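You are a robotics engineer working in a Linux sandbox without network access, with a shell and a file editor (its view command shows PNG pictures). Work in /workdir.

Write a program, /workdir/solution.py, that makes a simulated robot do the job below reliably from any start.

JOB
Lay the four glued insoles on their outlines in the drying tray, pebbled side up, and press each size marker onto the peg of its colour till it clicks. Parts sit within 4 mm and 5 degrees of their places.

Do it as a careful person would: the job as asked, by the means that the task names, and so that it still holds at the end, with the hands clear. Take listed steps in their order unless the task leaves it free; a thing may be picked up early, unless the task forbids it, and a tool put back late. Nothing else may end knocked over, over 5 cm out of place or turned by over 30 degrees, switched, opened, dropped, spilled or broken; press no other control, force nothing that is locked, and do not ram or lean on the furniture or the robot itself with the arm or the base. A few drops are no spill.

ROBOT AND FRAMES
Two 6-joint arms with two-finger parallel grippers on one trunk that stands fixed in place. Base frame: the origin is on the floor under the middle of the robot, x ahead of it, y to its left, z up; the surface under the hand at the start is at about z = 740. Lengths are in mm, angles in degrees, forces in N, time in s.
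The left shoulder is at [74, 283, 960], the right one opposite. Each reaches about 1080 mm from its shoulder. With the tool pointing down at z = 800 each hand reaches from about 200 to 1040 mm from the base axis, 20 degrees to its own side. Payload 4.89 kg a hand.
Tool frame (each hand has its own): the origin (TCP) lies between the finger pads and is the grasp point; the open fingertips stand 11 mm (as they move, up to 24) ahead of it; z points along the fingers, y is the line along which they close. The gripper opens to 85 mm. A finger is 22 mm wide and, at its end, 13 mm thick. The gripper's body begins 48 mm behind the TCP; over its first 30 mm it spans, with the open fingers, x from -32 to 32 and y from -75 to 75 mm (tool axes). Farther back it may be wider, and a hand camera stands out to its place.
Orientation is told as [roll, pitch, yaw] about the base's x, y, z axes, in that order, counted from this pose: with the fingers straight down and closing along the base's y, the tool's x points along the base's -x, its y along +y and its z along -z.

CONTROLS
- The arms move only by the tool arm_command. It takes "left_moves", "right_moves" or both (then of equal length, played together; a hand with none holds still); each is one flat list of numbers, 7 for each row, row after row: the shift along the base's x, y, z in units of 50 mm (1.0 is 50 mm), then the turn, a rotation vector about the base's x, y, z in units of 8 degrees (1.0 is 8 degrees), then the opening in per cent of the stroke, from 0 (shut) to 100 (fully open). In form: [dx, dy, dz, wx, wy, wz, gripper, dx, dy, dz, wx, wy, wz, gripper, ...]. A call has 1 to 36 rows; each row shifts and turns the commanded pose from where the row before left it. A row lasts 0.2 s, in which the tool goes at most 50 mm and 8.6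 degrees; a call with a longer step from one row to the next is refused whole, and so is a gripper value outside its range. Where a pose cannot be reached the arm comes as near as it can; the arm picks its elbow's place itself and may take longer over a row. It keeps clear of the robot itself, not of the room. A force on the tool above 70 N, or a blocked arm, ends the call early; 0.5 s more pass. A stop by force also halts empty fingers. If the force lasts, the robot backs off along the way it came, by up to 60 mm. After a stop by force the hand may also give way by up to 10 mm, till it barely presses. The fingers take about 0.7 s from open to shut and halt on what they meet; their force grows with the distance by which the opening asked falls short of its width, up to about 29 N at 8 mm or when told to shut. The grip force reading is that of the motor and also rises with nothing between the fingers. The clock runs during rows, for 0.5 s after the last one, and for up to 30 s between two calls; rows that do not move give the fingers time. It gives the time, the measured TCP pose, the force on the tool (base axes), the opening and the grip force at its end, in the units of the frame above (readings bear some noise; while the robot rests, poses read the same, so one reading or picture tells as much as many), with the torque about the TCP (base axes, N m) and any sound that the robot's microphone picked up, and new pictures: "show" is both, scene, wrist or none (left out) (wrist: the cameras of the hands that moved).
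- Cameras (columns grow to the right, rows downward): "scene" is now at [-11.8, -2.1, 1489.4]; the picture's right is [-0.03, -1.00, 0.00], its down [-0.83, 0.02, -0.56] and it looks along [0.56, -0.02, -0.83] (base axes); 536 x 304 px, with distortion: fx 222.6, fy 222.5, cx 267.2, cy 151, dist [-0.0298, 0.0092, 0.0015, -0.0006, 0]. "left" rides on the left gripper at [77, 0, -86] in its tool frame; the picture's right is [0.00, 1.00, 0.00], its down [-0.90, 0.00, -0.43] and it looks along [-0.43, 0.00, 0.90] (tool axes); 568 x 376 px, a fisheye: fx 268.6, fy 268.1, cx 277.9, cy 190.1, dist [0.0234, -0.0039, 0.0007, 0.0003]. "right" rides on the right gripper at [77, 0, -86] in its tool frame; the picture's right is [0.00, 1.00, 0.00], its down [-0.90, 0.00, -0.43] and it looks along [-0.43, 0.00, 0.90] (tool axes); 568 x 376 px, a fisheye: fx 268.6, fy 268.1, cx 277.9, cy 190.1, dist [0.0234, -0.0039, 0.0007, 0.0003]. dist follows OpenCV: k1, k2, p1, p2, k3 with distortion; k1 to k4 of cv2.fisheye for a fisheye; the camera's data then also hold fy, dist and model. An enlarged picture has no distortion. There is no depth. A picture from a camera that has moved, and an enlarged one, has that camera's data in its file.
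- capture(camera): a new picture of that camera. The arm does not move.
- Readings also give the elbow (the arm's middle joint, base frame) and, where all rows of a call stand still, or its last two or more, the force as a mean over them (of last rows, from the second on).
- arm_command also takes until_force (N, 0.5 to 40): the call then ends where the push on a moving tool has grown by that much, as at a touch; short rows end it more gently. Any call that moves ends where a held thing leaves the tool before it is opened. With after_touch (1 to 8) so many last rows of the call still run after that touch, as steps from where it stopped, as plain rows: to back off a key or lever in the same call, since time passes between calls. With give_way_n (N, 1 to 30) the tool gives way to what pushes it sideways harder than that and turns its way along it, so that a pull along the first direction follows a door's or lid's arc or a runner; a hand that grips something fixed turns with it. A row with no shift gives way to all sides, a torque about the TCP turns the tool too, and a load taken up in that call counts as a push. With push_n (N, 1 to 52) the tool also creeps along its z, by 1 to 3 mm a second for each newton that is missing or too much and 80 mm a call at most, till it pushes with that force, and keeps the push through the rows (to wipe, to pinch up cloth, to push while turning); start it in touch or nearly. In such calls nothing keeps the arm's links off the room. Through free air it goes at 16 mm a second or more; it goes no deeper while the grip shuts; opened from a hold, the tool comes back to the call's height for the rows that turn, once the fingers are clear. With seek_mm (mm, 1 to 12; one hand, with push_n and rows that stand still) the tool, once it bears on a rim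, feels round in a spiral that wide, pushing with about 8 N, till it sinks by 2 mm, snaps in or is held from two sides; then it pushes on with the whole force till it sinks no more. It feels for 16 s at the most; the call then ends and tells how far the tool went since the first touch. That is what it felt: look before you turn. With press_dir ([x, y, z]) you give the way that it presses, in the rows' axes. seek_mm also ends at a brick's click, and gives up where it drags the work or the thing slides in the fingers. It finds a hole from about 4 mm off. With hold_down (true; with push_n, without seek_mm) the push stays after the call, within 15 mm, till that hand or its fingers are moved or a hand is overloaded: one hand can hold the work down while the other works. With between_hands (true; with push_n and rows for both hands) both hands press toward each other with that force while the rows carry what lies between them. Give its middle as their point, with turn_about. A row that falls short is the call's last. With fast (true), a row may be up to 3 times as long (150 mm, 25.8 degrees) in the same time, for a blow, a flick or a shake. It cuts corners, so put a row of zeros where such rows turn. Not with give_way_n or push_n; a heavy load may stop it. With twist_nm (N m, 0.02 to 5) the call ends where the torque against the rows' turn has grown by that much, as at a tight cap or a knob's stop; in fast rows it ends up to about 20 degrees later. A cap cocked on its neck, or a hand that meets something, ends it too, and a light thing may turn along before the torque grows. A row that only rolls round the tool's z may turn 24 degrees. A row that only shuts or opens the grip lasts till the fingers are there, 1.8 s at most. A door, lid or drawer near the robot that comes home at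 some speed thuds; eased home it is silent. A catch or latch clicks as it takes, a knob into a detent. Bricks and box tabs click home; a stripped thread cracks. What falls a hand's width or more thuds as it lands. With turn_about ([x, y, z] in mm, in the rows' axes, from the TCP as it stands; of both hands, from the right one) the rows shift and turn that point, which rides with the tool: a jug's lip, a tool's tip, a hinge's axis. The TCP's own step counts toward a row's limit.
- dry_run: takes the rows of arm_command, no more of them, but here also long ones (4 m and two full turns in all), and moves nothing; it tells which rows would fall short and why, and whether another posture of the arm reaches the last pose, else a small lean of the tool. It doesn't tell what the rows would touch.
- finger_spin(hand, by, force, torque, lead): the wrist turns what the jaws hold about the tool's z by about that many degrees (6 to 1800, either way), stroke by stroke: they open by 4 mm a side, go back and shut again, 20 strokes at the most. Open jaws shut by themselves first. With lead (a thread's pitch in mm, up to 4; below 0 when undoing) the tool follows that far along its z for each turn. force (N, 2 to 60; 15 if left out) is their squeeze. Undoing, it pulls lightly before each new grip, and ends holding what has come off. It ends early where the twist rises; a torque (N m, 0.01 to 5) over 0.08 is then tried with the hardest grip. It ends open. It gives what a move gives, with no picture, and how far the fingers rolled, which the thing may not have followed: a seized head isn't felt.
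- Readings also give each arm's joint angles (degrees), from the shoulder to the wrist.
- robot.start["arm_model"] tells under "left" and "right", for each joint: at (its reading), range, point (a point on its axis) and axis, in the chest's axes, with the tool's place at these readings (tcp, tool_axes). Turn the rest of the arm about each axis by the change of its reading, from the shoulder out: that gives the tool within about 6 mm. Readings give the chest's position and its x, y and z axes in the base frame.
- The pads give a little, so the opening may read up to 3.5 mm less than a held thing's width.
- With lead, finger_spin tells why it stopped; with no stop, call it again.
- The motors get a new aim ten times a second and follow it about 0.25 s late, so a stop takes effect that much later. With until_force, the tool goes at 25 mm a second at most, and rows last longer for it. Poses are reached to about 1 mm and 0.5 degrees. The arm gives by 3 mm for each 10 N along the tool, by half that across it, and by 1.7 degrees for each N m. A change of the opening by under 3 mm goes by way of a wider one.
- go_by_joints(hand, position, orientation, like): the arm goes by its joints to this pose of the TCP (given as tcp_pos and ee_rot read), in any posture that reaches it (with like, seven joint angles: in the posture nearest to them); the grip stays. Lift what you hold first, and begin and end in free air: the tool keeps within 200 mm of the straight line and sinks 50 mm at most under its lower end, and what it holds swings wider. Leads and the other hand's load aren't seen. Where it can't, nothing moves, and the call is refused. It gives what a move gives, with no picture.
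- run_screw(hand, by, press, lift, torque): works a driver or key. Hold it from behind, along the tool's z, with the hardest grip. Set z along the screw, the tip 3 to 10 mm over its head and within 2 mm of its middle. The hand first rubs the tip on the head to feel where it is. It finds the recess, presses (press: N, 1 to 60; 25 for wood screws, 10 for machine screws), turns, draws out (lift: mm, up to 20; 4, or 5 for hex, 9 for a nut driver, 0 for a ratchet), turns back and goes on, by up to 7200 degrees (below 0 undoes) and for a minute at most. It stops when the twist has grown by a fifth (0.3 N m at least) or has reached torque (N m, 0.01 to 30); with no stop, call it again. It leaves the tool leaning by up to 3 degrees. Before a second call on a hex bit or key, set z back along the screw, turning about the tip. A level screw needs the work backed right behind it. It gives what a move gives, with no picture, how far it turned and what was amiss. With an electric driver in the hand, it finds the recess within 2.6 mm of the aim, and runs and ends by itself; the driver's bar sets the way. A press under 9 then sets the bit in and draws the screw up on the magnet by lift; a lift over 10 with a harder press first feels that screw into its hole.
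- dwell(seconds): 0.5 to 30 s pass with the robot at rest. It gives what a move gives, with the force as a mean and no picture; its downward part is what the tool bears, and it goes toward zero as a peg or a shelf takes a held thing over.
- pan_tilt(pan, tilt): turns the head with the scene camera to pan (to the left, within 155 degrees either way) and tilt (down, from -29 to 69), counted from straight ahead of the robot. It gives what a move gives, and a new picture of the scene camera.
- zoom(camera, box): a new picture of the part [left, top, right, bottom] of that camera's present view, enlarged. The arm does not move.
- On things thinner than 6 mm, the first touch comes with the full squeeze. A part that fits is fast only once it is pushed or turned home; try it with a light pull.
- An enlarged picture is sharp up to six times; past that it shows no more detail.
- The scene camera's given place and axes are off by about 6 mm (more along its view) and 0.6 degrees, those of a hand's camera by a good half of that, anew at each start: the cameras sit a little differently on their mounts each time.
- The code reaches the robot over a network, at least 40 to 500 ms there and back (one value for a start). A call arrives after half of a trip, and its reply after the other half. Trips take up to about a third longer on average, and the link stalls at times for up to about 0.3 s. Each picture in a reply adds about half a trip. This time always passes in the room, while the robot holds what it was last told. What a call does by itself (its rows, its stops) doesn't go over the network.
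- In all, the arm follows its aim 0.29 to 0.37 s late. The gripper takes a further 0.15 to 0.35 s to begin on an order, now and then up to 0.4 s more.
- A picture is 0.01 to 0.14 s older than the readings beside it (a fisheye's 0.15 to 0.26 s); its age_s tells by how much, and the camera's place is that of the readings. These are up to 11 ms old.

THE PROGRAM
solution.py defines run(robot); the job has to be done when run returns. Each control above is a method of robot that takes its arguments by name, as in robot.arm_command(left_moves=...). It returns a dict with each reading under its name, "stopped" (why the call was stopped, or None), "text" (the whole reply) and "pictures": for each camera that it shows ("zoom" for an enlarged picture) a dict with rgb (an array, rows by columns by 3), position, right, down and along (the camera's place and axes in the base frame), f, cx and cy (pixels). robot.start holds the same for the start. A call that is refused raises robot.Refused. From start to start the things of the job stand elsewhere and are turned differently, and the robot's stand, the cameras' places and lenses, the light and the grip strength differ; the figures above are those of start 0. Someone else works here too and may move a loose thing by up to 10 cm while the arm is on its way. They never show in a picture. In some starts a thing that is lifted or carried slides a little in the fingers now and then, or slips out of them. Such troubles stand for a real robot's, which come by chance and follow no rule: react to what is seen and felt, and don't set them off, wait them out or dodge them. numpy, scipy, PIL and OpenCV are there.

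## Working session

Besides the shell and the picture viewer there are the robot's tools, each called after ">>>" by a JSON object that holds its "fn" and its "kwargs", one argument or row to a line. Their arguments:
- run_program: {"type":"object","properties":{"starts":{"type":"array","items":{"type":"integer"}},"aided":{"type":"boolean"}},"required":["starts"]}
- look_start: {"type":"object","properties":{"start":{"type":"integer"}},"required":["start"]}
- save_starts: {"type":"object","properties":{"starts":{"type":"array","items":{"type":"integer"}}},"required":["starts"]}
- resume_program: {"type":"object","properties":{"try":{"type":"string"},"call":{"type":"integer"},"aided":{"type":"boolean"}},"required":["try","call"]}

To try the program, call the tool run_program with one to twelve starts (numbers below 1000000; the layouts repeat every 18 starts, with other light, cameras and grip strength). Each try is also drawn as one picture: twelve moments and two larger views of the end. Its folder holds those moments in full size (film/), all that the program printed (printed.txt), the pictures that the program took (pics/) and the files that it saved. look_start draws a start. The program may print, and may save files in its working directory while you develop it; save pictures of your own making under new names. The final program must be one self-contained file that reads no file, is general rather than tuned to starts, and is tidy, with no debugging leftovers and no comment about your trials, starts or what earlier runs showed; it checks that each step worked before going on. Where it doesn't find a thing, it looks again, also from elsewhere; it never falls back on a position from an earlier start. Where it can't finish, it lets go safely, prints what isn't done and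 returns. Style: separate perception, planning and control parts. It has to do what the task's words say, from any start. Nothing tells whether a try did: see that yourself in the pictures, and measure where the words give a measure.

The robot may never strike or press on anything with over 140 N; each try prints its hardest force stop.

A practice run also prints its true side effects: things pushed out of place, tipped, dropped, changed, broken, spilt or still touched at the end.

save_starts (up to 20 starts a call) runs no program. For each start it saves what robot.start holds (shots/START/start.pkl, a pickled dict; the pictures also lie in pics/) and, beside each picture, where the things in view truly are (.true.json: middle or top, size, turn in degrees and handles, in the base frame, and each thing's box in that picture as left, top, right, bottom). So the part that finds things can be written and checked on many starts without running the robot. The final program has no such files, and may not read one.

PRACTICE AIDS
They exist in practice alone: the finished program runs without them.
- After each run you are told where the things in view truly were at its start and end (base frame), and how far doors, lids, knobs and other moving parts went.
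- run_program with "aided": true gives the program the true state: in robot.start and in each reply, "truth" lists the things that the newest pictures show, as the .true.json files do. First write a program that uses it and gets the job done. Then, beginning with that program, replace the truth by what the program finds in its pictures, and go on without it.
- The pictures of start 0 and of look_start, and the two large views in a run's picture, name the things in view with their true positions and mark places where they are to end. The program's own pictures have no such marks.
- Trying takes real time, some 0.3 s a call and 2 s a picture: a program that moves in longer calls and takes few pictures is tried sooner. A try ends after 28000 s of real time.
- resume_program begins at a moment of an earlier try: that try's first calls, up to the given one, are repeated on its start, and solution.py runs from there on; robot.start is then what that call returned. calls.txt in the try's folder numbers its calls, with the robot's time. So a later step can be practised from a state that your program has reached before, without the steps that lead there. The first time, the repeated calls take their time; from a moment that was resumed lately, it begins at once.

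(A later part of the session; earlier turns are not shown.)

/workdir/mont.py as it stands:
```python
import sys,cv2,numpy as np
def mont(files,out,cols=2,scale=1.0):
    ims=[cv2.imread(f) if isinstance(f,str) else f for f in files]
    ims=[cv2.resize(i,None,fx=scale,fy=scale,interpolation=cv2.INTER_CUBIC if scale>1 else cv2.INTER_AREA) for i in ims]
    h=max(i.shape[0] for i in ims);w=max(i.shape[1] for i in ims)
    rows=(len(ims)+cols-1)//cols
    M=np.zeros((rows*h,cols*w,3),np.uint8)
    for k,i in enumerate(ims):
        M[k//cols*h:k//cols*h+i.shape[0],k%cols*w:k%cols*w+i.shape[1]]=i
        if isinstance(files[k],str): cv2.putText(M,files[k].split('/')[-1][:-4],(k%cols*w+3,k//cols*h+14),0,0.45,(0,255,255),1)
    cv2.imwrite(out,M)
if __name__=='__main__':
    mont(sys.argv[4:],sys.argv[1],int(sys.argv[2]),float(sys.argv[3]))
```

>>> {"fn": "run_program", "kwargs": {
  "starts": [171,172,173,174,175,176,177,178,179],
  "aided": false
}}

```text
start 171: the program ran to its end; ended at 459 s after 249 calls; force stops 0; side effects: none; picture: runs/027_start171/film.png
truly, at the start (base frame, mm): drying tray middle [616.0, -346.0, 753.0], turned -90.0 degrees; small left insole middle [627.0, 134.0, 764.0], turned -92.0 degrees; small right insole middle [635.0, -70.0, 764.0], turned -91.0 degrees; large left insole middle [631.0, 32.0, 764.0], turned -88.0 degrees; large right insole middle [631.0, 240.0, 764.0], turned -89.0 degrees; size marker middle [446.0, 264.0, 751.0], turned -114.0 degrees; size marker middle [486.0, 130.0, 759.0], turned -38.0 degrees; drying tray leaflet middle [921.0, -149.0, 873.0], turned -91.0 degrees; insole board middle [615.0, 85.0, 750.0], turned -90.0 degrees; sample label middle [783.0, 455.0, 815.0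], turned -90.0 degrees; orange-banded insole pair middle [682.0, 469.0, 749.0], turned -178.0 degrees; green-banded insole pair middle [588.0, 470.0, 749.0], turned 178.0 degrees; label feeder middle [821.0, 454.0, 777.0], turned -90.0 degrees; yellow-banded insole pair middle [494.0, 469.0, 749.0], turned -177.0 degrees; yellow duster middle [600.0, -724.0, 754.0]; green buffing cloth middle [765.0, -732.0, 762.0]
truly, at the end (base frame, mm): drying tray middle [616.0, -346.0, 753.0], turned -90.0 degrees; small left insole middle [612.0, -197.0, 757.0], turned -89.0 degrees; small right insole middle [612.0, -287.0, 757.0], turned -90.0 degrees; large left insole middle [629.0, -391.0, 757.0], turned -90.0 degrees; large right insole middle [630.0, -493.0, 757.0], turned -89.0 degrees; size marker middle [490.0, -243.0, 763.0], turned -113.0 degrees; size marker middle [491.0, -443.0, 763.0], turned -38.0 degrees; sample box right front ear middle [498.0, 747.0, 741.0], turned to -0.0 degrees (shut 90.0, open 0.0); yellow-banded insole pair middle [494.0, 469.0, 749.0], turned -177.0 degrees; sample box right inner wall middle [590.0, 653.0, 741.0], turned to 0.0 degrees (shut 90.0, open 0.0); sample box right wall top middle [590.0, 692.0, 741.0], turned to 0.0 degrees (shut 90.0, open 0.0); yellow duster middle [600.0, -724.0, 754.0]; sample box right outer wall middle [590.0, 732.0, 741.0], turned to -0.0 degrees (shut 90.0, open 0.0); green-banded insole pair middle [588.0, 470.0, 749.0], turned 178.0 degrees; sample box front wall middle [497.0, 885.0, 741.0], turned to -0.0 degrees (shut 90.0, open 0.0); sample box right back ear middle [681.0, 747.0, 741.0], turned to 0.0 degrees (shut 90.0, open 0.0)
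truly, parts that move: sample box right front ear turns from 90 (shut) to 0 (open) degrees: -0 at the start, -0 to -0 on the way, -0 at the end; sample box right inner wall turns from 90 (shut) to 0 (open) degrees: 0 at the start, 0 to 0 on the way, 0 at the end; sample box right wall top turns from 90 (shut) to 0 (open) degrees: 0 at the start, 0 to 0 on the way, 0 at the end; sample box right outer wall turns from 90 (shut) to 0 (open) degrees: -0 at the start, -0 to -0 on the way, -0 at the end; sample box front wall turns from 90 (shut) to 0 (open) degrees: -0 at the start, -0 to -0 on the way, -0 at the end; sample box right back ear turns from 90 (shut) to 0 (open) degrees: 0 at the start, 0 to 0 on the way, 0 at the end
All insoles and markers are in their places.

start 172: the program ran to its end; ended at 437 s after 235 calls; force stops 0; side effects: none; picture: runs/027_start172/film.png
truly, at the start (base frame, mm): drying tray middle [515.0, -355.0, 753.0], turned -90.0 degrees; small left insole middle [546.0, 132.0, 764.0], turned -90.0 degrees; small right insole middle [559.0, -72.0, 764.0], turned -89.0 degrees; large left insole middle [553.0, 30.0, 764.0], turned -87.0 degrees; large right insole middle [547.0, 238.0, 764.0], turned -87.0 degrees; size marker middle [344.0, -10.0, 751.0], turned -130.0 degrees; size marker middle [391.0, 257.0, 759.0], turned 70.0 degrees; sample label middle [683.0, 455.0, 815.0], turned -90.0 degrees; label feeder middle [721.0, 454.0, 777.0], turned -90.0 degrees; insole board middle [535.0, 83.0, 750.0], turned -88.0 degrees; drying tray leaflet middle [871.0, -156.0, 873.0], turned -87.0 degrees; orange-banded insole pair middle [582.0, 469.0, 749.0], turned -178.0 degrees; green buffing cloth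 middle [665.0, -732.0, 762.0]; yellow duster middle [500.0, -724.0, 754.0]; green-banded insole pair middle [488.0, 470.0, 749.0], turned 178.0 degrees
truly, at the end (base frame, mm): drying tray middle [514.0, -355.0, 753.0], turned -90.0 degrees; small left insole middle [511.0, -206.0, 757.0], turned -90.0 degrees; small right insole middle [511.0, -295.0, 757.0], turned -91.0 degrees; large left insole middle [526.0, -399.0, 757.0], turned -91.0 degrees; large right insole middle [527.0, -500.0, 757.0], turned -90.0 degrees; size marker middle [389.0, -251.0, 763.0], turned -131.0 degrees; size marker middle [388.0, -450.0, 763.0], turned 72.0 degrees; sample box right inner wall middle [490.0, 653.0, 741.0], turned to 0.0 degrees (shut 90.0, open 0.0); yellow duster middle [500.0, -724.0, 754.0]; sample box right wall top middle [490.0, 692.0, 741.0], turned to 0.0 degrees (shut 90.0, open 0.0); sample box right outer wall middle [490.0, 732.0, 741.0], turned to -0.0 degrees (shut 90.0, open 0.0); sample box right front ear middle [398.0, 747.0, 741.0], turned to -0.0 degrees (shut 90.0, open 0.0); yellow-banded insole pair middle [394.0, 469.0, 749.0], turned -177.0 degrees; green-banded insole pair middle [488.0, 470.0, 749.0], turned 178.0 degrees; sample box right back ear middle [581.0, 747.0, 741.0], turned to 0.0 degrees (shut 90.0, open 0.0); orange-banded insole pair middle [582.0, 469.0, 749.0], turned -178.0 degrees
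truly, parts that move: sample box right inner wall turns from 90 (shut) to 0 (open) degrees: 0 at the start, 0 to 0 on the way, 0 at the end; sample box right wall top turns from 90 (shut) to 0 (open) degrees: 0 at the start, 0 to 0 on the way, 0 at the end; sample box right outer wall turns from 90 (shut) to 0 (open) degrees: -0 at the start, -0 to -0 on the way, -0 at the end; sample box right front ear turns from 90 (shut) to 0 (open) degrees: -0 at the start, -0 to -0 on the way, -0 at the end; sample box right back ear turns from 90 (shut) to 0 (open) degrees: 0 at the start, 0 to 0 on the way, 0 at the end
All insoles and markers are in their places.

start 173: the program ran to its end; ended at 674 s after 325 calls; force stops 0; side effects: none; picture: runs/027_start173/film.png
truly, at the start (base frame, mm): drying tray middle [515.0, -205.0, 753.0], turned -90.0 degrees; small left insole middle [527.0, 284.0, 764.0], turned -92.0 degrees; small right insole middle [535.0, 80.0, 764.0], turned -91.0 degrees; large left insole middle [531.0, 182.0, 764.0], turned -89.0 degrees; large right insole middle [531.0, 390.0, 764.0], turned -89.0 degrees; size marker middle [355.0, 376.0, 752.0], turned -89.0 degrees; size marker middle [342.0, 223.0, 751.0], turned -118.0 degrees; insole board middle [515.0, 235.0, 750.0], turned -90.0 degrees; drying tray leaflet middle [822.0, 1.0, 873.0], turned -77.0 degrees; sample label middle [683.0, 605.0, 815.0], turned -90.0 degrees; label feeder middle [721.0, 604.0, 777.0], turned -90.0 degrees; orange-banded insole pair middle [582.0, 619.0, 749.0], turned -178.0 degrees; green buffing cloth middle [665.0, -582.0, 762.0]; green-banded insole pair middle [488.0, 620.0, 749.0], turned 178.0 degrees
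truly, at the end (base frame, mm): drying tray middle [515.0, -205.0, 753.0], turned -90.0 degrees; small left insole middle [512.0, -55.0, 757.0], turned -90.0 degrees; small right insole middle [513.0, -147.0, 757.0], turned -90.0 degrees; large left insole middle [529.0, -251.0, 757.0], turned -90.0 degrees; large right insole middle [527.0, -350.0, 757.0], turned -90.0 degrees; size marker middle [390.0, -101.0, 763.0], turned -177.0 degrees; size marker middle [390.0, -301.0, 763.0], turned -114.0 degrees; yellow-banded insole pair middle [394.0, 619.0, 749.0], turned -177.0 degrees; green-banded insole pair middle [488.0, 620.0, 749.0], turned 178.0 degrees; yellow duster middle [500.0, -574.0, 754.0]; orange-banded insole pair middle [582.0, 619.0, 749.0], turned -178.0 degrees; sample label middle [683.0, 605.0, 815.0], turned -90.0 degrees; sample box right inner wall middle [490.0, 803.0, 741.0], turned to 0.0 degrees (shut 90.0, open 0.0); green buffing cloth middle [665.0, -582.0, 762.0]; try-on sock middle [549.0, -805.0, 743.0]; label feeder middle [721.0, 604.0, 777.0], turned -90.0 degrees
truly, parts that move: sample box right inner wall turns from 90 (shut) to 0 (open) degrees: 0 at the start, 0 to 0 on the way, 0 at the end; sample box right wall top turns from 90 (shut) to 0 (open) degrees: 0 at the start, 0 to 0 on the way, 0 at the end; sample box right outer wall turns from 90 (shut) to 0 (open) degrees: -0 at the start, -0 to -0 on the way, -0 at the end; sample box right front ear turns from 90 (shut) to 0 (open) degrees: -0 at the start, -0 to -0 on the way, -0 at the end; sample box right back ear turns from 90 (shut) to 0 (open) degrees: 0 at the start, 0 to 0 on the way, 0 at the end
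All insoles and markers are in their places.

start 174: the program ran to its end; ended at 424 s after 233 calls; force stops 0; side effects: none; picture: runs/027_start174/film.png
truly, at the start (base frame, mm): drying tray middle [595.0, -246.0, 753.0], turned -90.0 degrees; small left insole middle [577.0, 234.0, 764.0], turned -92.0 degrees; small right insole middle [585.0, 30.0, 764.0], turned -91.0 degrees; large left insole middle [581.0, 132.0, 764.0], turned -88.0 degrees; large right insole middle [581.0, 340.0, 764.0], turned -89.0 degrees; size marker middle [401.0, 144.0, 751.0], turned 134.0 degrees; size marker middle [428.0, 38.0, 759.0], turned -167.0 degrees; insole board middle [565.0, 185.0, 750.0], turned -90.0 degrees; sample label middle [733.0, 555.0, 815.0], turned -90.0 degrees; drying tray leaflet middle [907.0, -24.0, 873.0], turned -97.0 degrees; orange-banded insole pair middle [632.0, 569.0, 749.0], turned -178.0 degrees; green-banded insole pair middle [538.0, 570.0, 749.0], turned 178.0 degrees; label feeder middle [771.0, 554.0, 777.0], turned -90.0 degrees
truly, at the end (base frame, mm): drying tray middle [595.0, -246.0, 753.0], turned -90.0 degrees; small left insole middle [592.0, -97.0, 757.0], turned -90.0 degrees; small right insole middle [593.0, -187.0, 757.0], turned -90.0 degrees; large left insole middle [608.0, -290.0, 757.0], turned -90.0 degrees; large right insole middle [608.0, -392.0, 757.0], turned -90.0 degrees; size marker middle [470.0, -141.0, 763.0], turned 135.0 degrees; size marker middle [469.0, -341.0, 763.0], turned 179.0 degrees; yellow-banded insole pair middle [444.0, 569.0, 749.0], turned -177.0 degrees; yellow duster middle [550.0, -624.0, 754.0]; green-banded insole pair middle [538.0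, 570.0, 749.0], turned 178.0 degrees; sample box right inner wall middle [540.0, 753.0, 741.0], turned to 0.0 degrees (shut 90.0, open 0.0); sample box right wall top middle [540.0, 792.0, 741.0], turned to 0.0 degrees (shut 90.0, open 0.0); orange-banded insole pair middle [632.0, 569.0, 749.0], turned -178.0 degrees; sample box right front ear middle [448.0, 847.0, 741.0], turned to -0.0 degrees (shut 90.0, open 0.0); sample box right outer wall middle [540.0, 832.0, 741.0], turned to -0.0 degrees (shut 90.0, open 0.0); sample label middle [733.0, 555.0, 815.0], turned -90.0 degrees
truly, parts that move: sample box right inner wall turns from 90 (shut) to 0 (open) degrees: 0 at the start, 0 to 0 on the way, 0 at the end; sample box right wall top turns from 90 (shut) to 0 (open) degrees: 0 at the start, 0 to 0 on the way, 0 at the end; sample box right front ear turns from 90 (shut) to 0 (open) degrees: -0 at the start, -0 to -0 on the way, -0 at the end; sample box right outer wall turns from 90 (shut) to 0 (open) degrees: -0 at the start, -0 to -0 on the way, -0 at the end
All insoles and markers are in their places.

start 175: the program ran to its end; ended at 427 s after 250 calls; force stops 0; side effects: none; picture: runs/027_start175/film.png
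truly, at the start (base frame, mm): drying tray middle [565.0, -255.0, 753.0], turned -90.0 degrees; small left insole middle [577.0, 234.0, 764.0], turned -92.0 degrees; small right insole middle [585.0, 30.0, 764.0], turned -91.0 degrees; large left insole middle [581.0, 132.0, 764.0], turned -88.0 degrees; large right insole middle [581.0, 340.0, 764.0], turned -89.0 degrees; size marker middle [438.0, 38.0, 759.0], turned -168.0 degrees; size marker middle [393.0, 117.0, 751.0], turned 59.0 degrees; sample label middle [733.0, 555.0, 815.0], turned -90.0 degrees; label feeder middle [771.0, 554.0, 777.0], turned -90.0 degrees; orange-banded insole pair middle [632.0, 569.0, 749.0], turned -178.0 degrees; insole board middle [565.0, 185.0, 750.0], turned -90.0 degrees; green-banded insole pair middle [538.0, 570.0, 749.0], turned 178.0 degrees; drying tray leaflet middle [879.0, -44.0, 873.0], turned -98.0 degrees; yellow-banded insole pair middle [444.0, 569.0, 749.0], turned -177.0 degrees
truly, at the end (base frame, mm): drying tray middle [565.0, -255.0, 753.0], turned -90.0 degrees; small left insole middle [562.0, -107.0, 757.0], turned -89.0 degrees; small right insole middle [562.0, -196.0, 757.0], turned -90.0 degrees; large left insole middle [578.0, -300.0, 757.0], turned -90.0 degrees; large right insole middle [578.0, -401.0, 757.0], turned -90.0 degrees; size marker middle [440.0, -151.0, 763.0], turned 162.0 degrees; size marker middle [440.0, -351.0, 763.0], turned 59.0 degrees; yellow-banded insole pair middle [444.0, 569.0, 749.0], turned -177.0 degrees; yellow duster middle [550.0, -624.0, 754.0]; green-banded insole pair middle [538.0, 570.0, 749.0], turned 178.0 degrees; sample box right inner wall middle [540.0, 753.0, 741.0], turned to 0.0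 degrees (shut 90.0, open 0.0); sample box right wall top middle [540.0, 792.0, 741.0], turned to 0.0 degrees (shut 90.0, open 0.0); orange-banded insole pair middle [632.0, 569.0, 749.0], turned -178.0 degrees; sample box right front ear middle [448.0, 847.0, 741.0], turned to -0.0 degrees (shut 90.0, open 0.0); sample box right outer wall middle [540.0, 832.0, 741.0], turned to -0.0 degrees (shut 90.0, open 0.0); sample label middle [733.0, 555.0, 815.0], turned -90.0 degrees
truly, parts that move: sample box right inner wall turns from 90 (shut) to 0 (open) degrees: 0 at the start, 0 to 0 on the way, 0 at the end; sample box right wall top turns from 90 (shut) to 0 (open) degrees: 0 at the start, 0 to 0 on the way, 0 at the end; sample box right front ear turns from 90 (shut) to 0 (open) degrees: -0 at the start, -0 to -0 on the way, -0 at the end; sample box right outer wall turns from 90 (shut) to 0 (open) degrees: -0 at the start, -0 to -0 on the way, -0 at the end
All insoles and markers are in their places.

start 176: the program ran to its end; ended at 993 s after 523 calls; force stops 0; side effects: none; picture: runs/027_start176/film.png
truly, at the start (base frame, mm): drying tray middle [531.0, -457.0, 753.0], turned 93.0 degrees; small left insole middle [527.0, 84.0, 764.0], turned -92.0 degrees; small right insole middle [535.0, -120.0, 764.0], turned -91.0 degrees; large left insole middle [531.0, -18.0, 764.0], turned -88.0 degrees; large right insole middle [531.0, 190.0, 764.0], turned -89.0 degrees; size marker middle [419.0, -196.0, 751.0], turned 15.0 degrees; size marker middle [357.0, 133.0, 755.0], turned 45.0 degrees; insole board middle [515.0, 35.0, 750.0], turned -90.0 degrees; drying tray leaflet middle [832.0, -219.0, 873.0],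 turned -94.0 degrees; sample label middle [683.0, 405.0, 815.0], turned -90.0 degrees; label feeder middle [721.0, 405.0, 777.0], turned -90.0 degrees; yellow duster middle [501.0, -774.0, 754.0]
truly, at the end (base frame, mm): drying tray middle [530.0, -459.0, 753.0], turned 93.0 degrees; small left insole middle [541.0, -608.0, 757.0], turned 93.0 degrees; small right insole middle [535.0, -517.0, 757.0], turned 93.0 degrees; large left insole middle [514.0, -416.0, 757.0], turned 93.0 degrees; large right insole middle [509.0, -315.0, 757.0], turned 93.0 degrees; size marker middle [419.0, -196.0, 751.0], turned 15.0 degrees; size marker middle [358.0, 132.0, 755.0], turned 46.0 degrees; sample box right wall top middle [489.0, 642.0, 741.0], turned to 0.0 degrees (shut 90.0, open 0.0); sample box right inner wall middle [489.0, 603.0, 741.0], turned to 0.0 degrees (shut 90.0, open 0.0); sample box right front ear middle [398.0, 697.0, 741.0], turned to -0.0 degrees (shut 90.0, open 0.0); sample box right outer wall middle [489.0, 682.0, 741.0], turned to -0.0 degrees (shut 90.0, open 0.0); yellow duster middle [501.0, -774.0, 754.0]; sample box right back ear middle [581.0, 697.0, 741.0], turned to 0.0 degrees (shut 90.0, open 0.0); yellow-banded insole pair middle [394.0, 420.0, 749.0], turned -177.0 degrees; green-banded insole pair middle [488.0, 420.0, 749.0], turned 178.0 degrees; sample box middle [489.0, 835.0, 741.0], turned -90.0 degrees
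truly, parts that move: sample box right wall top turns from 90 (shut) to 0 (open) degrees: 0 at the start, 0 to 0 on the way, 0 at the end; sample box right inner wall turns from 90 (shut) to 0 (open) degrees: 0 at the start, 0 to 0 on the way, 0 at the end; sample box right outer wall turns from 90 (shut) to 0 (open) degrees: -0 at the start, -0 to -0 on the way, -0 at the end; sample box right back ear turns from 90 (shut) to 0 (open) degrees: 0 at the start, 0 to 0 on the way, 0 at the end; sample box right lid wing turns from 90 (shut) to 0 (open) degrees: 0 at the start, 0 to 0 on the way, 0 at the end; sample box right front ear turns from 90 (shut) to 0 (open) degrees: -0 at the start, -0 to -0 on the way, -0 at the end; sample box front wall turns from 90 (shut) to 0 (open) degrees: -0 at the start, -0 to -0 on the way, -0 at the end
small right insole: a move was cut short: stopped in row 17 (right hand): the held thing left the tool; the commanded pose is now the measured one
small right insole: its pose is unclear
small right insole: it is not where it was
small left insole: a move was cut short: stopped in row 18 (right hand): the held thing left the tool; the commanded pose is now the measured one
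small left insole: its pose is unclear
large left insole: it is not where it was
large left insole: it is not in sight
large right insole: it is not where it was
large right insole: it is not in sight
large right insole: it is not in sight
large right insole: it is not in sight
large right insole: it is not in sight
large right insole: it is not in sight
large right insole: it is not in sight
large right insole: it is not in sight
large right insole: it is not in sight
large right insole: it is not in sight
Stopped: large right insole did not work.
Not done: large right insole, yellow marker, red marker

start 177: the program ran to its end; ended at 497 s after 254 calls; force stops 0; side effects: none; picture: runs/027_start177/film.png
truly, at the start (base frame, mm): drying tray middle [574.0, -347.0, 753.0], turned 90.0 degrees; small left insole middle [591.0, 149.0, 764.0], turned -91.0 degrees; small right insole middle [602.0, -55.0, 764.0], turned -90.0 degrees; large left insole middle [596.0, 47.0, 764.0], turned -88.0 degrees; large right insole middle [594.0, 255.0, 764.0], turned -88.0 degrees; size marker middle [455.0, -79.0, 759.0], turned -146.0 degrees; size marker middle [408.0, 252.0, 751.0], turned 27.0 degrees; insole board middle [580.0, 100.0, 750.0], turned -89.0 degrees; yellow duster middle [551.0, -674.0, 754.0]; sample label middle [733.0, 505.0, 815.0], turned -90.0 degrees; drying tray leaflet middle [911.0, -114.0, 873.0], turned -94.0 degrees; green-banded insole pair middle [538.0, 520.0, 749.0], turned 178.0 degrees; yellow-banded insole pair middle [444.0, 520.0, 749.0], turned -177.0 degrees
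truly, at the end (base frame, mm): drying tray middle [574.0, -348.0, 753.0], turned 90.0 degrees; small left insole middle [577.0, -497.0, 757.0], turned 90.0 degrees; small right insole middle [576.0, -407.0, 757.0], turned 90.0 degrees; large left insole middle [562.0, -302.0, 757.0], turned 90.0 degrees; large right insole middle [560.0, -202.0, 757.0], turned 89.0 degrees; size marker middle [699.0, -451.0, 763.0], turned -145.0 degrees; size marker middle [699.0, -252.0, 763.0], turned 28.0 degrees; yellow-banded insole pair middle [444.0, 520.0, 749.0], turned -177.0 degrees; yellow duster middle [551.0, -674.0, 754.0]; sample box right inner wall middle [539.0, 703.0, 741.0], turned to 0.0 degrees (shut 90.0, open 0.0); green-banded insole pair middle [538.0, 520.0, 749.0], turned 178.0 degrees; sample box right wall top middle [539.0, 742.0, 741.0], turned to 0.0 degrees (shut 90.0, open 0.0); sample box right front ear middle [448.0, 797.0, 741.0], turned to -0.0 degrees (shut 90.0, open 0.0); sample box right outer wall middle [539.0, 782.0, 741.0], turned to -0.0 degrees (shut 90.0, open 0.0); orange-banded insole pair middle [632.0, 520.0, 749.0], turned -178.0 degrees; sample label middle [733.0, 505.0, 815.0], turned -90.0 degrees
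truly, parts that move: sample box right inner wall turns from 90 (shut) to 0 (open) degrees: 0 at the start, 0 to 0 on the way, 0 at the end; sample box right wall top turns from 90 (shut) to 0 (open) degrees: 0 at the start, 0 to 0 on the way, 0 at the end; sample box right front ear turns from 90 (shut) to 0 (open) degrees: -0 at the start, -0 to -0 on the way, -0 at the end; sample box right outer wall turns from 90 (shut) to 0 (open) degrees: -0 at the start, -0 to -0 on the way, -0 at the end
All insoles and markers are in their places.

start 178: the program ran to its end; ended at 502 s after 269 calls; force stops 0; side effects: none; picture: runs/027_start178/film.png
truly, at the start (base frame, mm): drying tray middle [436.0, -352.0, 753.0], turned -87.0 degrees; small left insole middle [427.0, 134.0, 764.0], turned -92.0 degrees; small right insole middle [435.0, -70.0, 764.0], turned -91.0 degrees; large left insole middle [431.0, 32.0, 764.0], turned -88.0 degrees; large right insole middle [431.0, 240.0, 764.0], turned -89.0 degrees; size marker middle [241.0, -73.0, 751.0], turned -157.0 degrees; size marker middle [260.0, 123.0, 755.0], turned 90.0 degrees; sample label middle [583.0, 455.0, 815.0], turned -90.0 degrees; green buffing cloth middle [565.0, -732.0, 762.0]; label feeder middle [621.0, 455.0, 777.0], turned -90.0 degrees; drying tray leaflet middle [771.0, -161.0, 873.0], turned -90.0 degrees; insole board middle [415.0, 85.0, 750.0], turned -90.0 degrees
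truly, at the end (base frame, mm): drying tray middle [436.0, -352.0, 753.0], turned -87.0 degrees; small left insole middle [425.0, -204.0, 757.0], turned -87.0 degrees; small right insole middle [431.0, -292.0, 757.0], turned -88.0 degrees; large left insole middle [452.0, -396.0, 757.0], turned -87.0 degrees; large right insole middle [457.0, -497.0, 757.0], turned -87.0 degrees; size marker middle [306.0, -254.0, 763.0], turned -153.0 degrees; size marker middle [316.0, -453.0, 763.0], turned 85.0 degrees; yellow duster middle [401.0, -724.0, 754.0]; sample box right inner wall middle [389.0, 653.0, 741.0], turned to 0.0 degrees (shut 90.0, open 0.0); sample box right wall top middle [389.0, 692.0, 741.0], turned to 0.0 degrees (shut 90.0, open 0.0); sample box right outer wall middle [389.0, 732.0, 741.0], turned to -0.0 degrees (shut 90.0, open 0.0); sample label middle [583.0, 455.0, 815.0], turned -90.0 degrees; green buffing cloth middle [565.0, -732.0, 762.0]; sample box right back ear middle [481.0, 747.0, 741.0], turned to 0.0 degrees (shut 90.0, open 0.0); green-banded insole pair middle [388.0, 470.0, 749.0], turned 178.0 degrees; orange-banded insole pair middle [482.0, 470.0, 749.0], turned -178.0 degrees
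truly, parts that move: sample box right inner wall turns from 90 (shut) to 0 (open) degrees: 0 at the start, 0 to 0 on the way, 0 at the end; sample box right wall top turns from 90 (shut) to 0 (open) degrees: 0 at the start, 0 to 0 on the way, 0 at the end; sample box right outer wall turns from 90 (shut) to 0 (open) degrees: -0 at the start, -0 to -0 on the way, -0 at the end; sample box right back ear turns from 90 (shut) to 0 (open) degrees: 0 at the start, 0 to 0 on the way, 0 at the end; sample box right front ear turns from 90 (shut) to 0 (open) degrees: -0 at the start, -0 to -0 on the way, -0 at the end; sample box right lid wing turns from 90 (shut) to 0 (open) degrees: 0 at the start, 0 to 0 on the way, 0 at the end
All insoles and markers are in their places.

start 179: the program ran to its end; ended at 400 s after 234 calls; force stops 0; side effects: none; picture: runs/027_start179/film.png
truly, at the start (base frame, mm): drying tray middle [454.0, -252.0, 753.0], turned -87.0 degrees; small left insole middle [477.0, 234.0, 764.0], turned -92.0 degrees; small right insole middle [485.0, 30.0, 764.0], turned -91.0 degrees; large left insole middle [481.0, 132.0, 764.0], turned -88.0 degrees; large right insole middle [481.0, 340.0, 764.0], turned -89.0 degrees; size marker middle [297.0, 148.0, 751.0], turned 142.0 degrees; size marker middle [289.0, 206.0, 751.0], turned 39.0 degrees; insole board middle [465.0, 185.0, 750.0], turned -90.0 degrees; drying tray leaflet middle [800.0, -36.0, 873.0], turned -96.0 degrees; sample label middle [633.0, 555.0, 815.0], turned -90.0 degrees; orange-banded insole pair middle [532.0, 569.0, 749.0], turned -178.0 degrees; green-banded insole pair middle [438.0, 570.0, 749.0], turned 178.0 degrees; label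 feeder middle [671.0, 554.0, 777.0], turned -90.0 degrees
truly, at the end (base frame, mm): drying tray middle [454.0, -252.0, 753.0], turned -87.0 degrees; small left insole middle [444.0, -103.0, 757.0], turned -87.0 degrees; small right insole middle [448.0, -193.0, 757.0], turned -88.0 degrees; large left insole middle [469.0, -297.0, 757.0], turned -88.0 degrees; large right insole middle [473.0, -397.0, 757.0], turned -87.0 degrees; size marker middle [324.0, -154.0, 763.0], turned 145.0 degrees; size marker middle [333.0, -353.0, 763.0], turned 41.0 degrees; yellow duster middle [450.0, -624.0, 754.0]; green-banded insole pair middle [438.0, 570.0, 749.0], turned 178.0 degrees; yellow-banded insole pair middle [344.0, 569.0, 749.0], turned -177.0 degrees; sample label middle [633.0, 555.0, 815.0], turned -90.0 degrees; orange-banded insole pair middle [532.0, 569.0, 749.0], turned -178.0 degrees; sample box right inner wall middle [440.0, 753.0, 741.0], turned to 0.0 degrees (shut 90.0, open 0.0); green buffing cloth middle [615.0, -632.0, 762.0]; sample box right wall top middle [440.0, 792.0, 741.0], turned to 0.0 degrees (shut 90.0, open 0.0); sample box right outer wall middle [440.0, 832.0, 741.0], turned to -0.0 degrees (shut 90.0, open 0.0)
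truly, parts that move: sample box right inner wall turns from 90 (shut) to 0 (open) degrees: 0 at the start, 0 to 0 on the way, 0 at the end; sample box right wall top turns from 90 (shut) to 0 (open) degrees: 0 at the start, 0 to 0 on the way, 0 at the end; sample box right outer wall turns from 90 (shut) to 0 (open) degrees: -0 at the start, -0 to -0 on the way, -0 at the end; sample box right front ear turns from 90 (shut) to 0 (open) degrees: -0 at the start, -0 to -0 on the way, -0 at the end
All insoles and markers are in their places.
```

View /workdir/runs/026_start169/film.png

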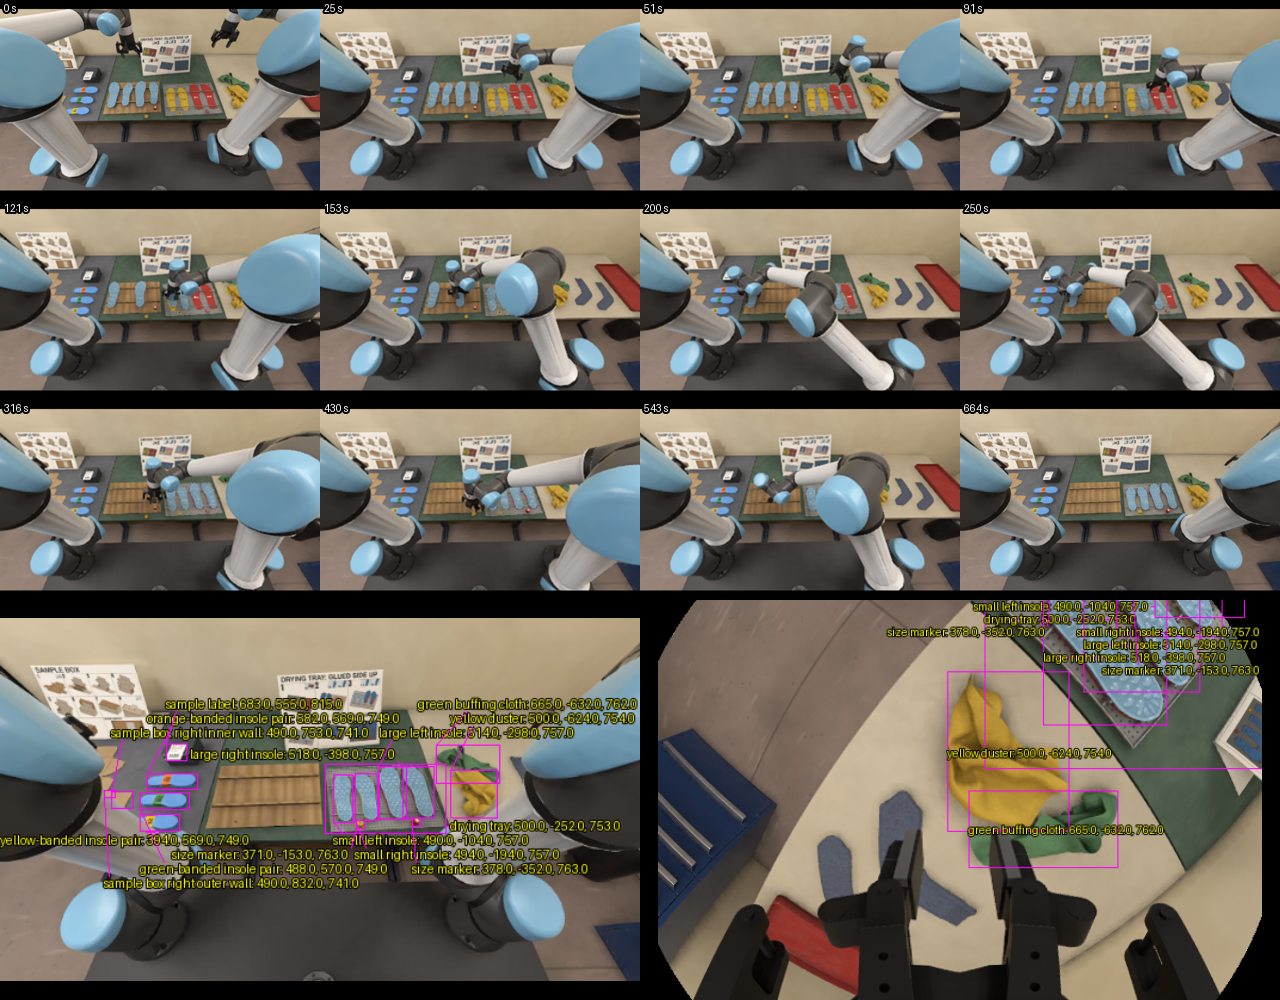

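```bash
cd /workdir/runs/027_start176; ls; ls pics | wc -l; ls pics | grep png | tr '\n' ' ' | cut -c1-2500; head -3 calls.txt | cut -c1-300; cat printed.txt | head -3
```

```text
calls.txt
film
film.png
pics
printed.txt
solution.py
382
000_left.png 000_right.png 000_scene.png 004_scene.png 005_zoom.png 006_zoom.png 012_right.png 016_right.png 021_right.png 025_right.png 029_right.png 033_right.png 036_right.png 042_right.png 055_scene.png 056_zoom.png 057_zoom.png 061_right.png 065_right.png 069_right.png 074_right.png 081_right.png 083_right.png 090_right.png 094_right.png 097_right.png 099_scene.png 100_zoom.png 101_zoom.png 105_right.png 108_right.png 111_right.png 114_scene.png 115_zoom.png 116_zoom.png 120_right.png 123_right.png 126_right.png 130_right.png 133_right.png 138_right.png 149_scene.png 150_zoom.png 151_zoom.png 154_right.png 158_right.png 161_right.png 163_scene.png 164_zoom.png 165_zoom.png 168_right.png 172_right.png 175_right.png 182_right.png 187_right.png 190_right.png 198_right.png 201_right.png 204_right.png 207_right.png 210_right.png 216_right.png 223_right.png 225_right.png 227_right.png 230_right.png 232_right.png 234_right.png 237_right.png 240_right.png 242_right.png 244_right.png 246_right.png 248_right.png 256_right.png 259_right.png 262_right.png 265_scene.png 266_zoom.png 267_zoom.png 270_right.png 273_right.png 276_right.png 280_right.png 283_right.png 286_right.png 289_right.png 291_scene.png 292_zoom.png 293_zoom.png 296_right.png 299_right.png 302_right.png 305_right.png 309_right.png 312_right.png 318_right.png 325_right.png 327_right.png 334_right.png 337_right.png 340_scene.png 341_zoom.png 342_zoom.png 345_right.png 348_right.png 351_right.png 354_right.png 357_right.png 361_right.png 364_right.png 366_scene.png 367_zoom.png 368_zoom.png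 371_right.png 374_right.png 377_right.png 380_right.png 383_right.png 386_right.png 390_right.png 392_scene.png 393_zoom.png 394_zoom.png 397_right.png 400_right.png 403_right.png 406_right.png 409_right.png 412_right.png 416_right.png 418_scene.png 419_zoom.png 420_zoom.png 423_right.png 426_right.png 429_right.png 432_right.png 435_right.png 438_right.png 441_right.png 444_scene.png 445_zoom.png 446_zoom.png 449_right.png 452_right.png 455_right.png 458_right.png 461_right.png 464_right.png 467_right.png 470_scene.png 471_zoom.png 472_zoom.png 475_right.png 478_right.png 481_right.png 484_right.png 487_right.png 490_right.png 493_right.png 495_scene.png 496_zoom.png 497_zoom.png 500_right.png 503_right.png 506_right.png 509_right.png 512_right.png 515_right.png 518_right.png 520_scene.png 521_zoom.png 522_zoom.png 525_right.png 528_right.png 531_right.png 534_right.png 537_right.png 540_right.png 543_right.png
1 3.2 s arm_command
2 9.4 s arm_command
3 10.5 s pan_tilt
small right insole: a move was cut short: stopped in row 17 (right hand): the held thing left the tool; the commanded pose is now the measured one
small right insole: its pose is unclear
small right insole: it is not where it was
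```

```bash
cd /workdir/dev; python3 - <<'E'
from lv import *
d='/workdir/runs/027_start176/pics/'
ims=[cv2.resize(cv2.imread(glob.glob(d+'%03d_*.png'%n)[0]),(568,376)) for n in (61,65,69,94,97,105,154,158,161,256,259,262,334,337,342)]
mont(ims,'/workdir/pics/a.png',3)
E
cat /workdir/runs/027_start176/pics/337_right.json | tr -d ' \n'
```

```text
{"position":[411.7,-256.6,956.3],"right":[-0.0586,0.9983,0.0004],"down":[0.899,0.0526,0.4349],"along":[0.4341,0.0258,-0.9005],"f":268.6,"cx":277.9,"cy":190.1,"fy":268.1,"dist":[0.0234,-0.0039,0.0007,0.0003],"model":"fisheye","age_s":0.215}
```

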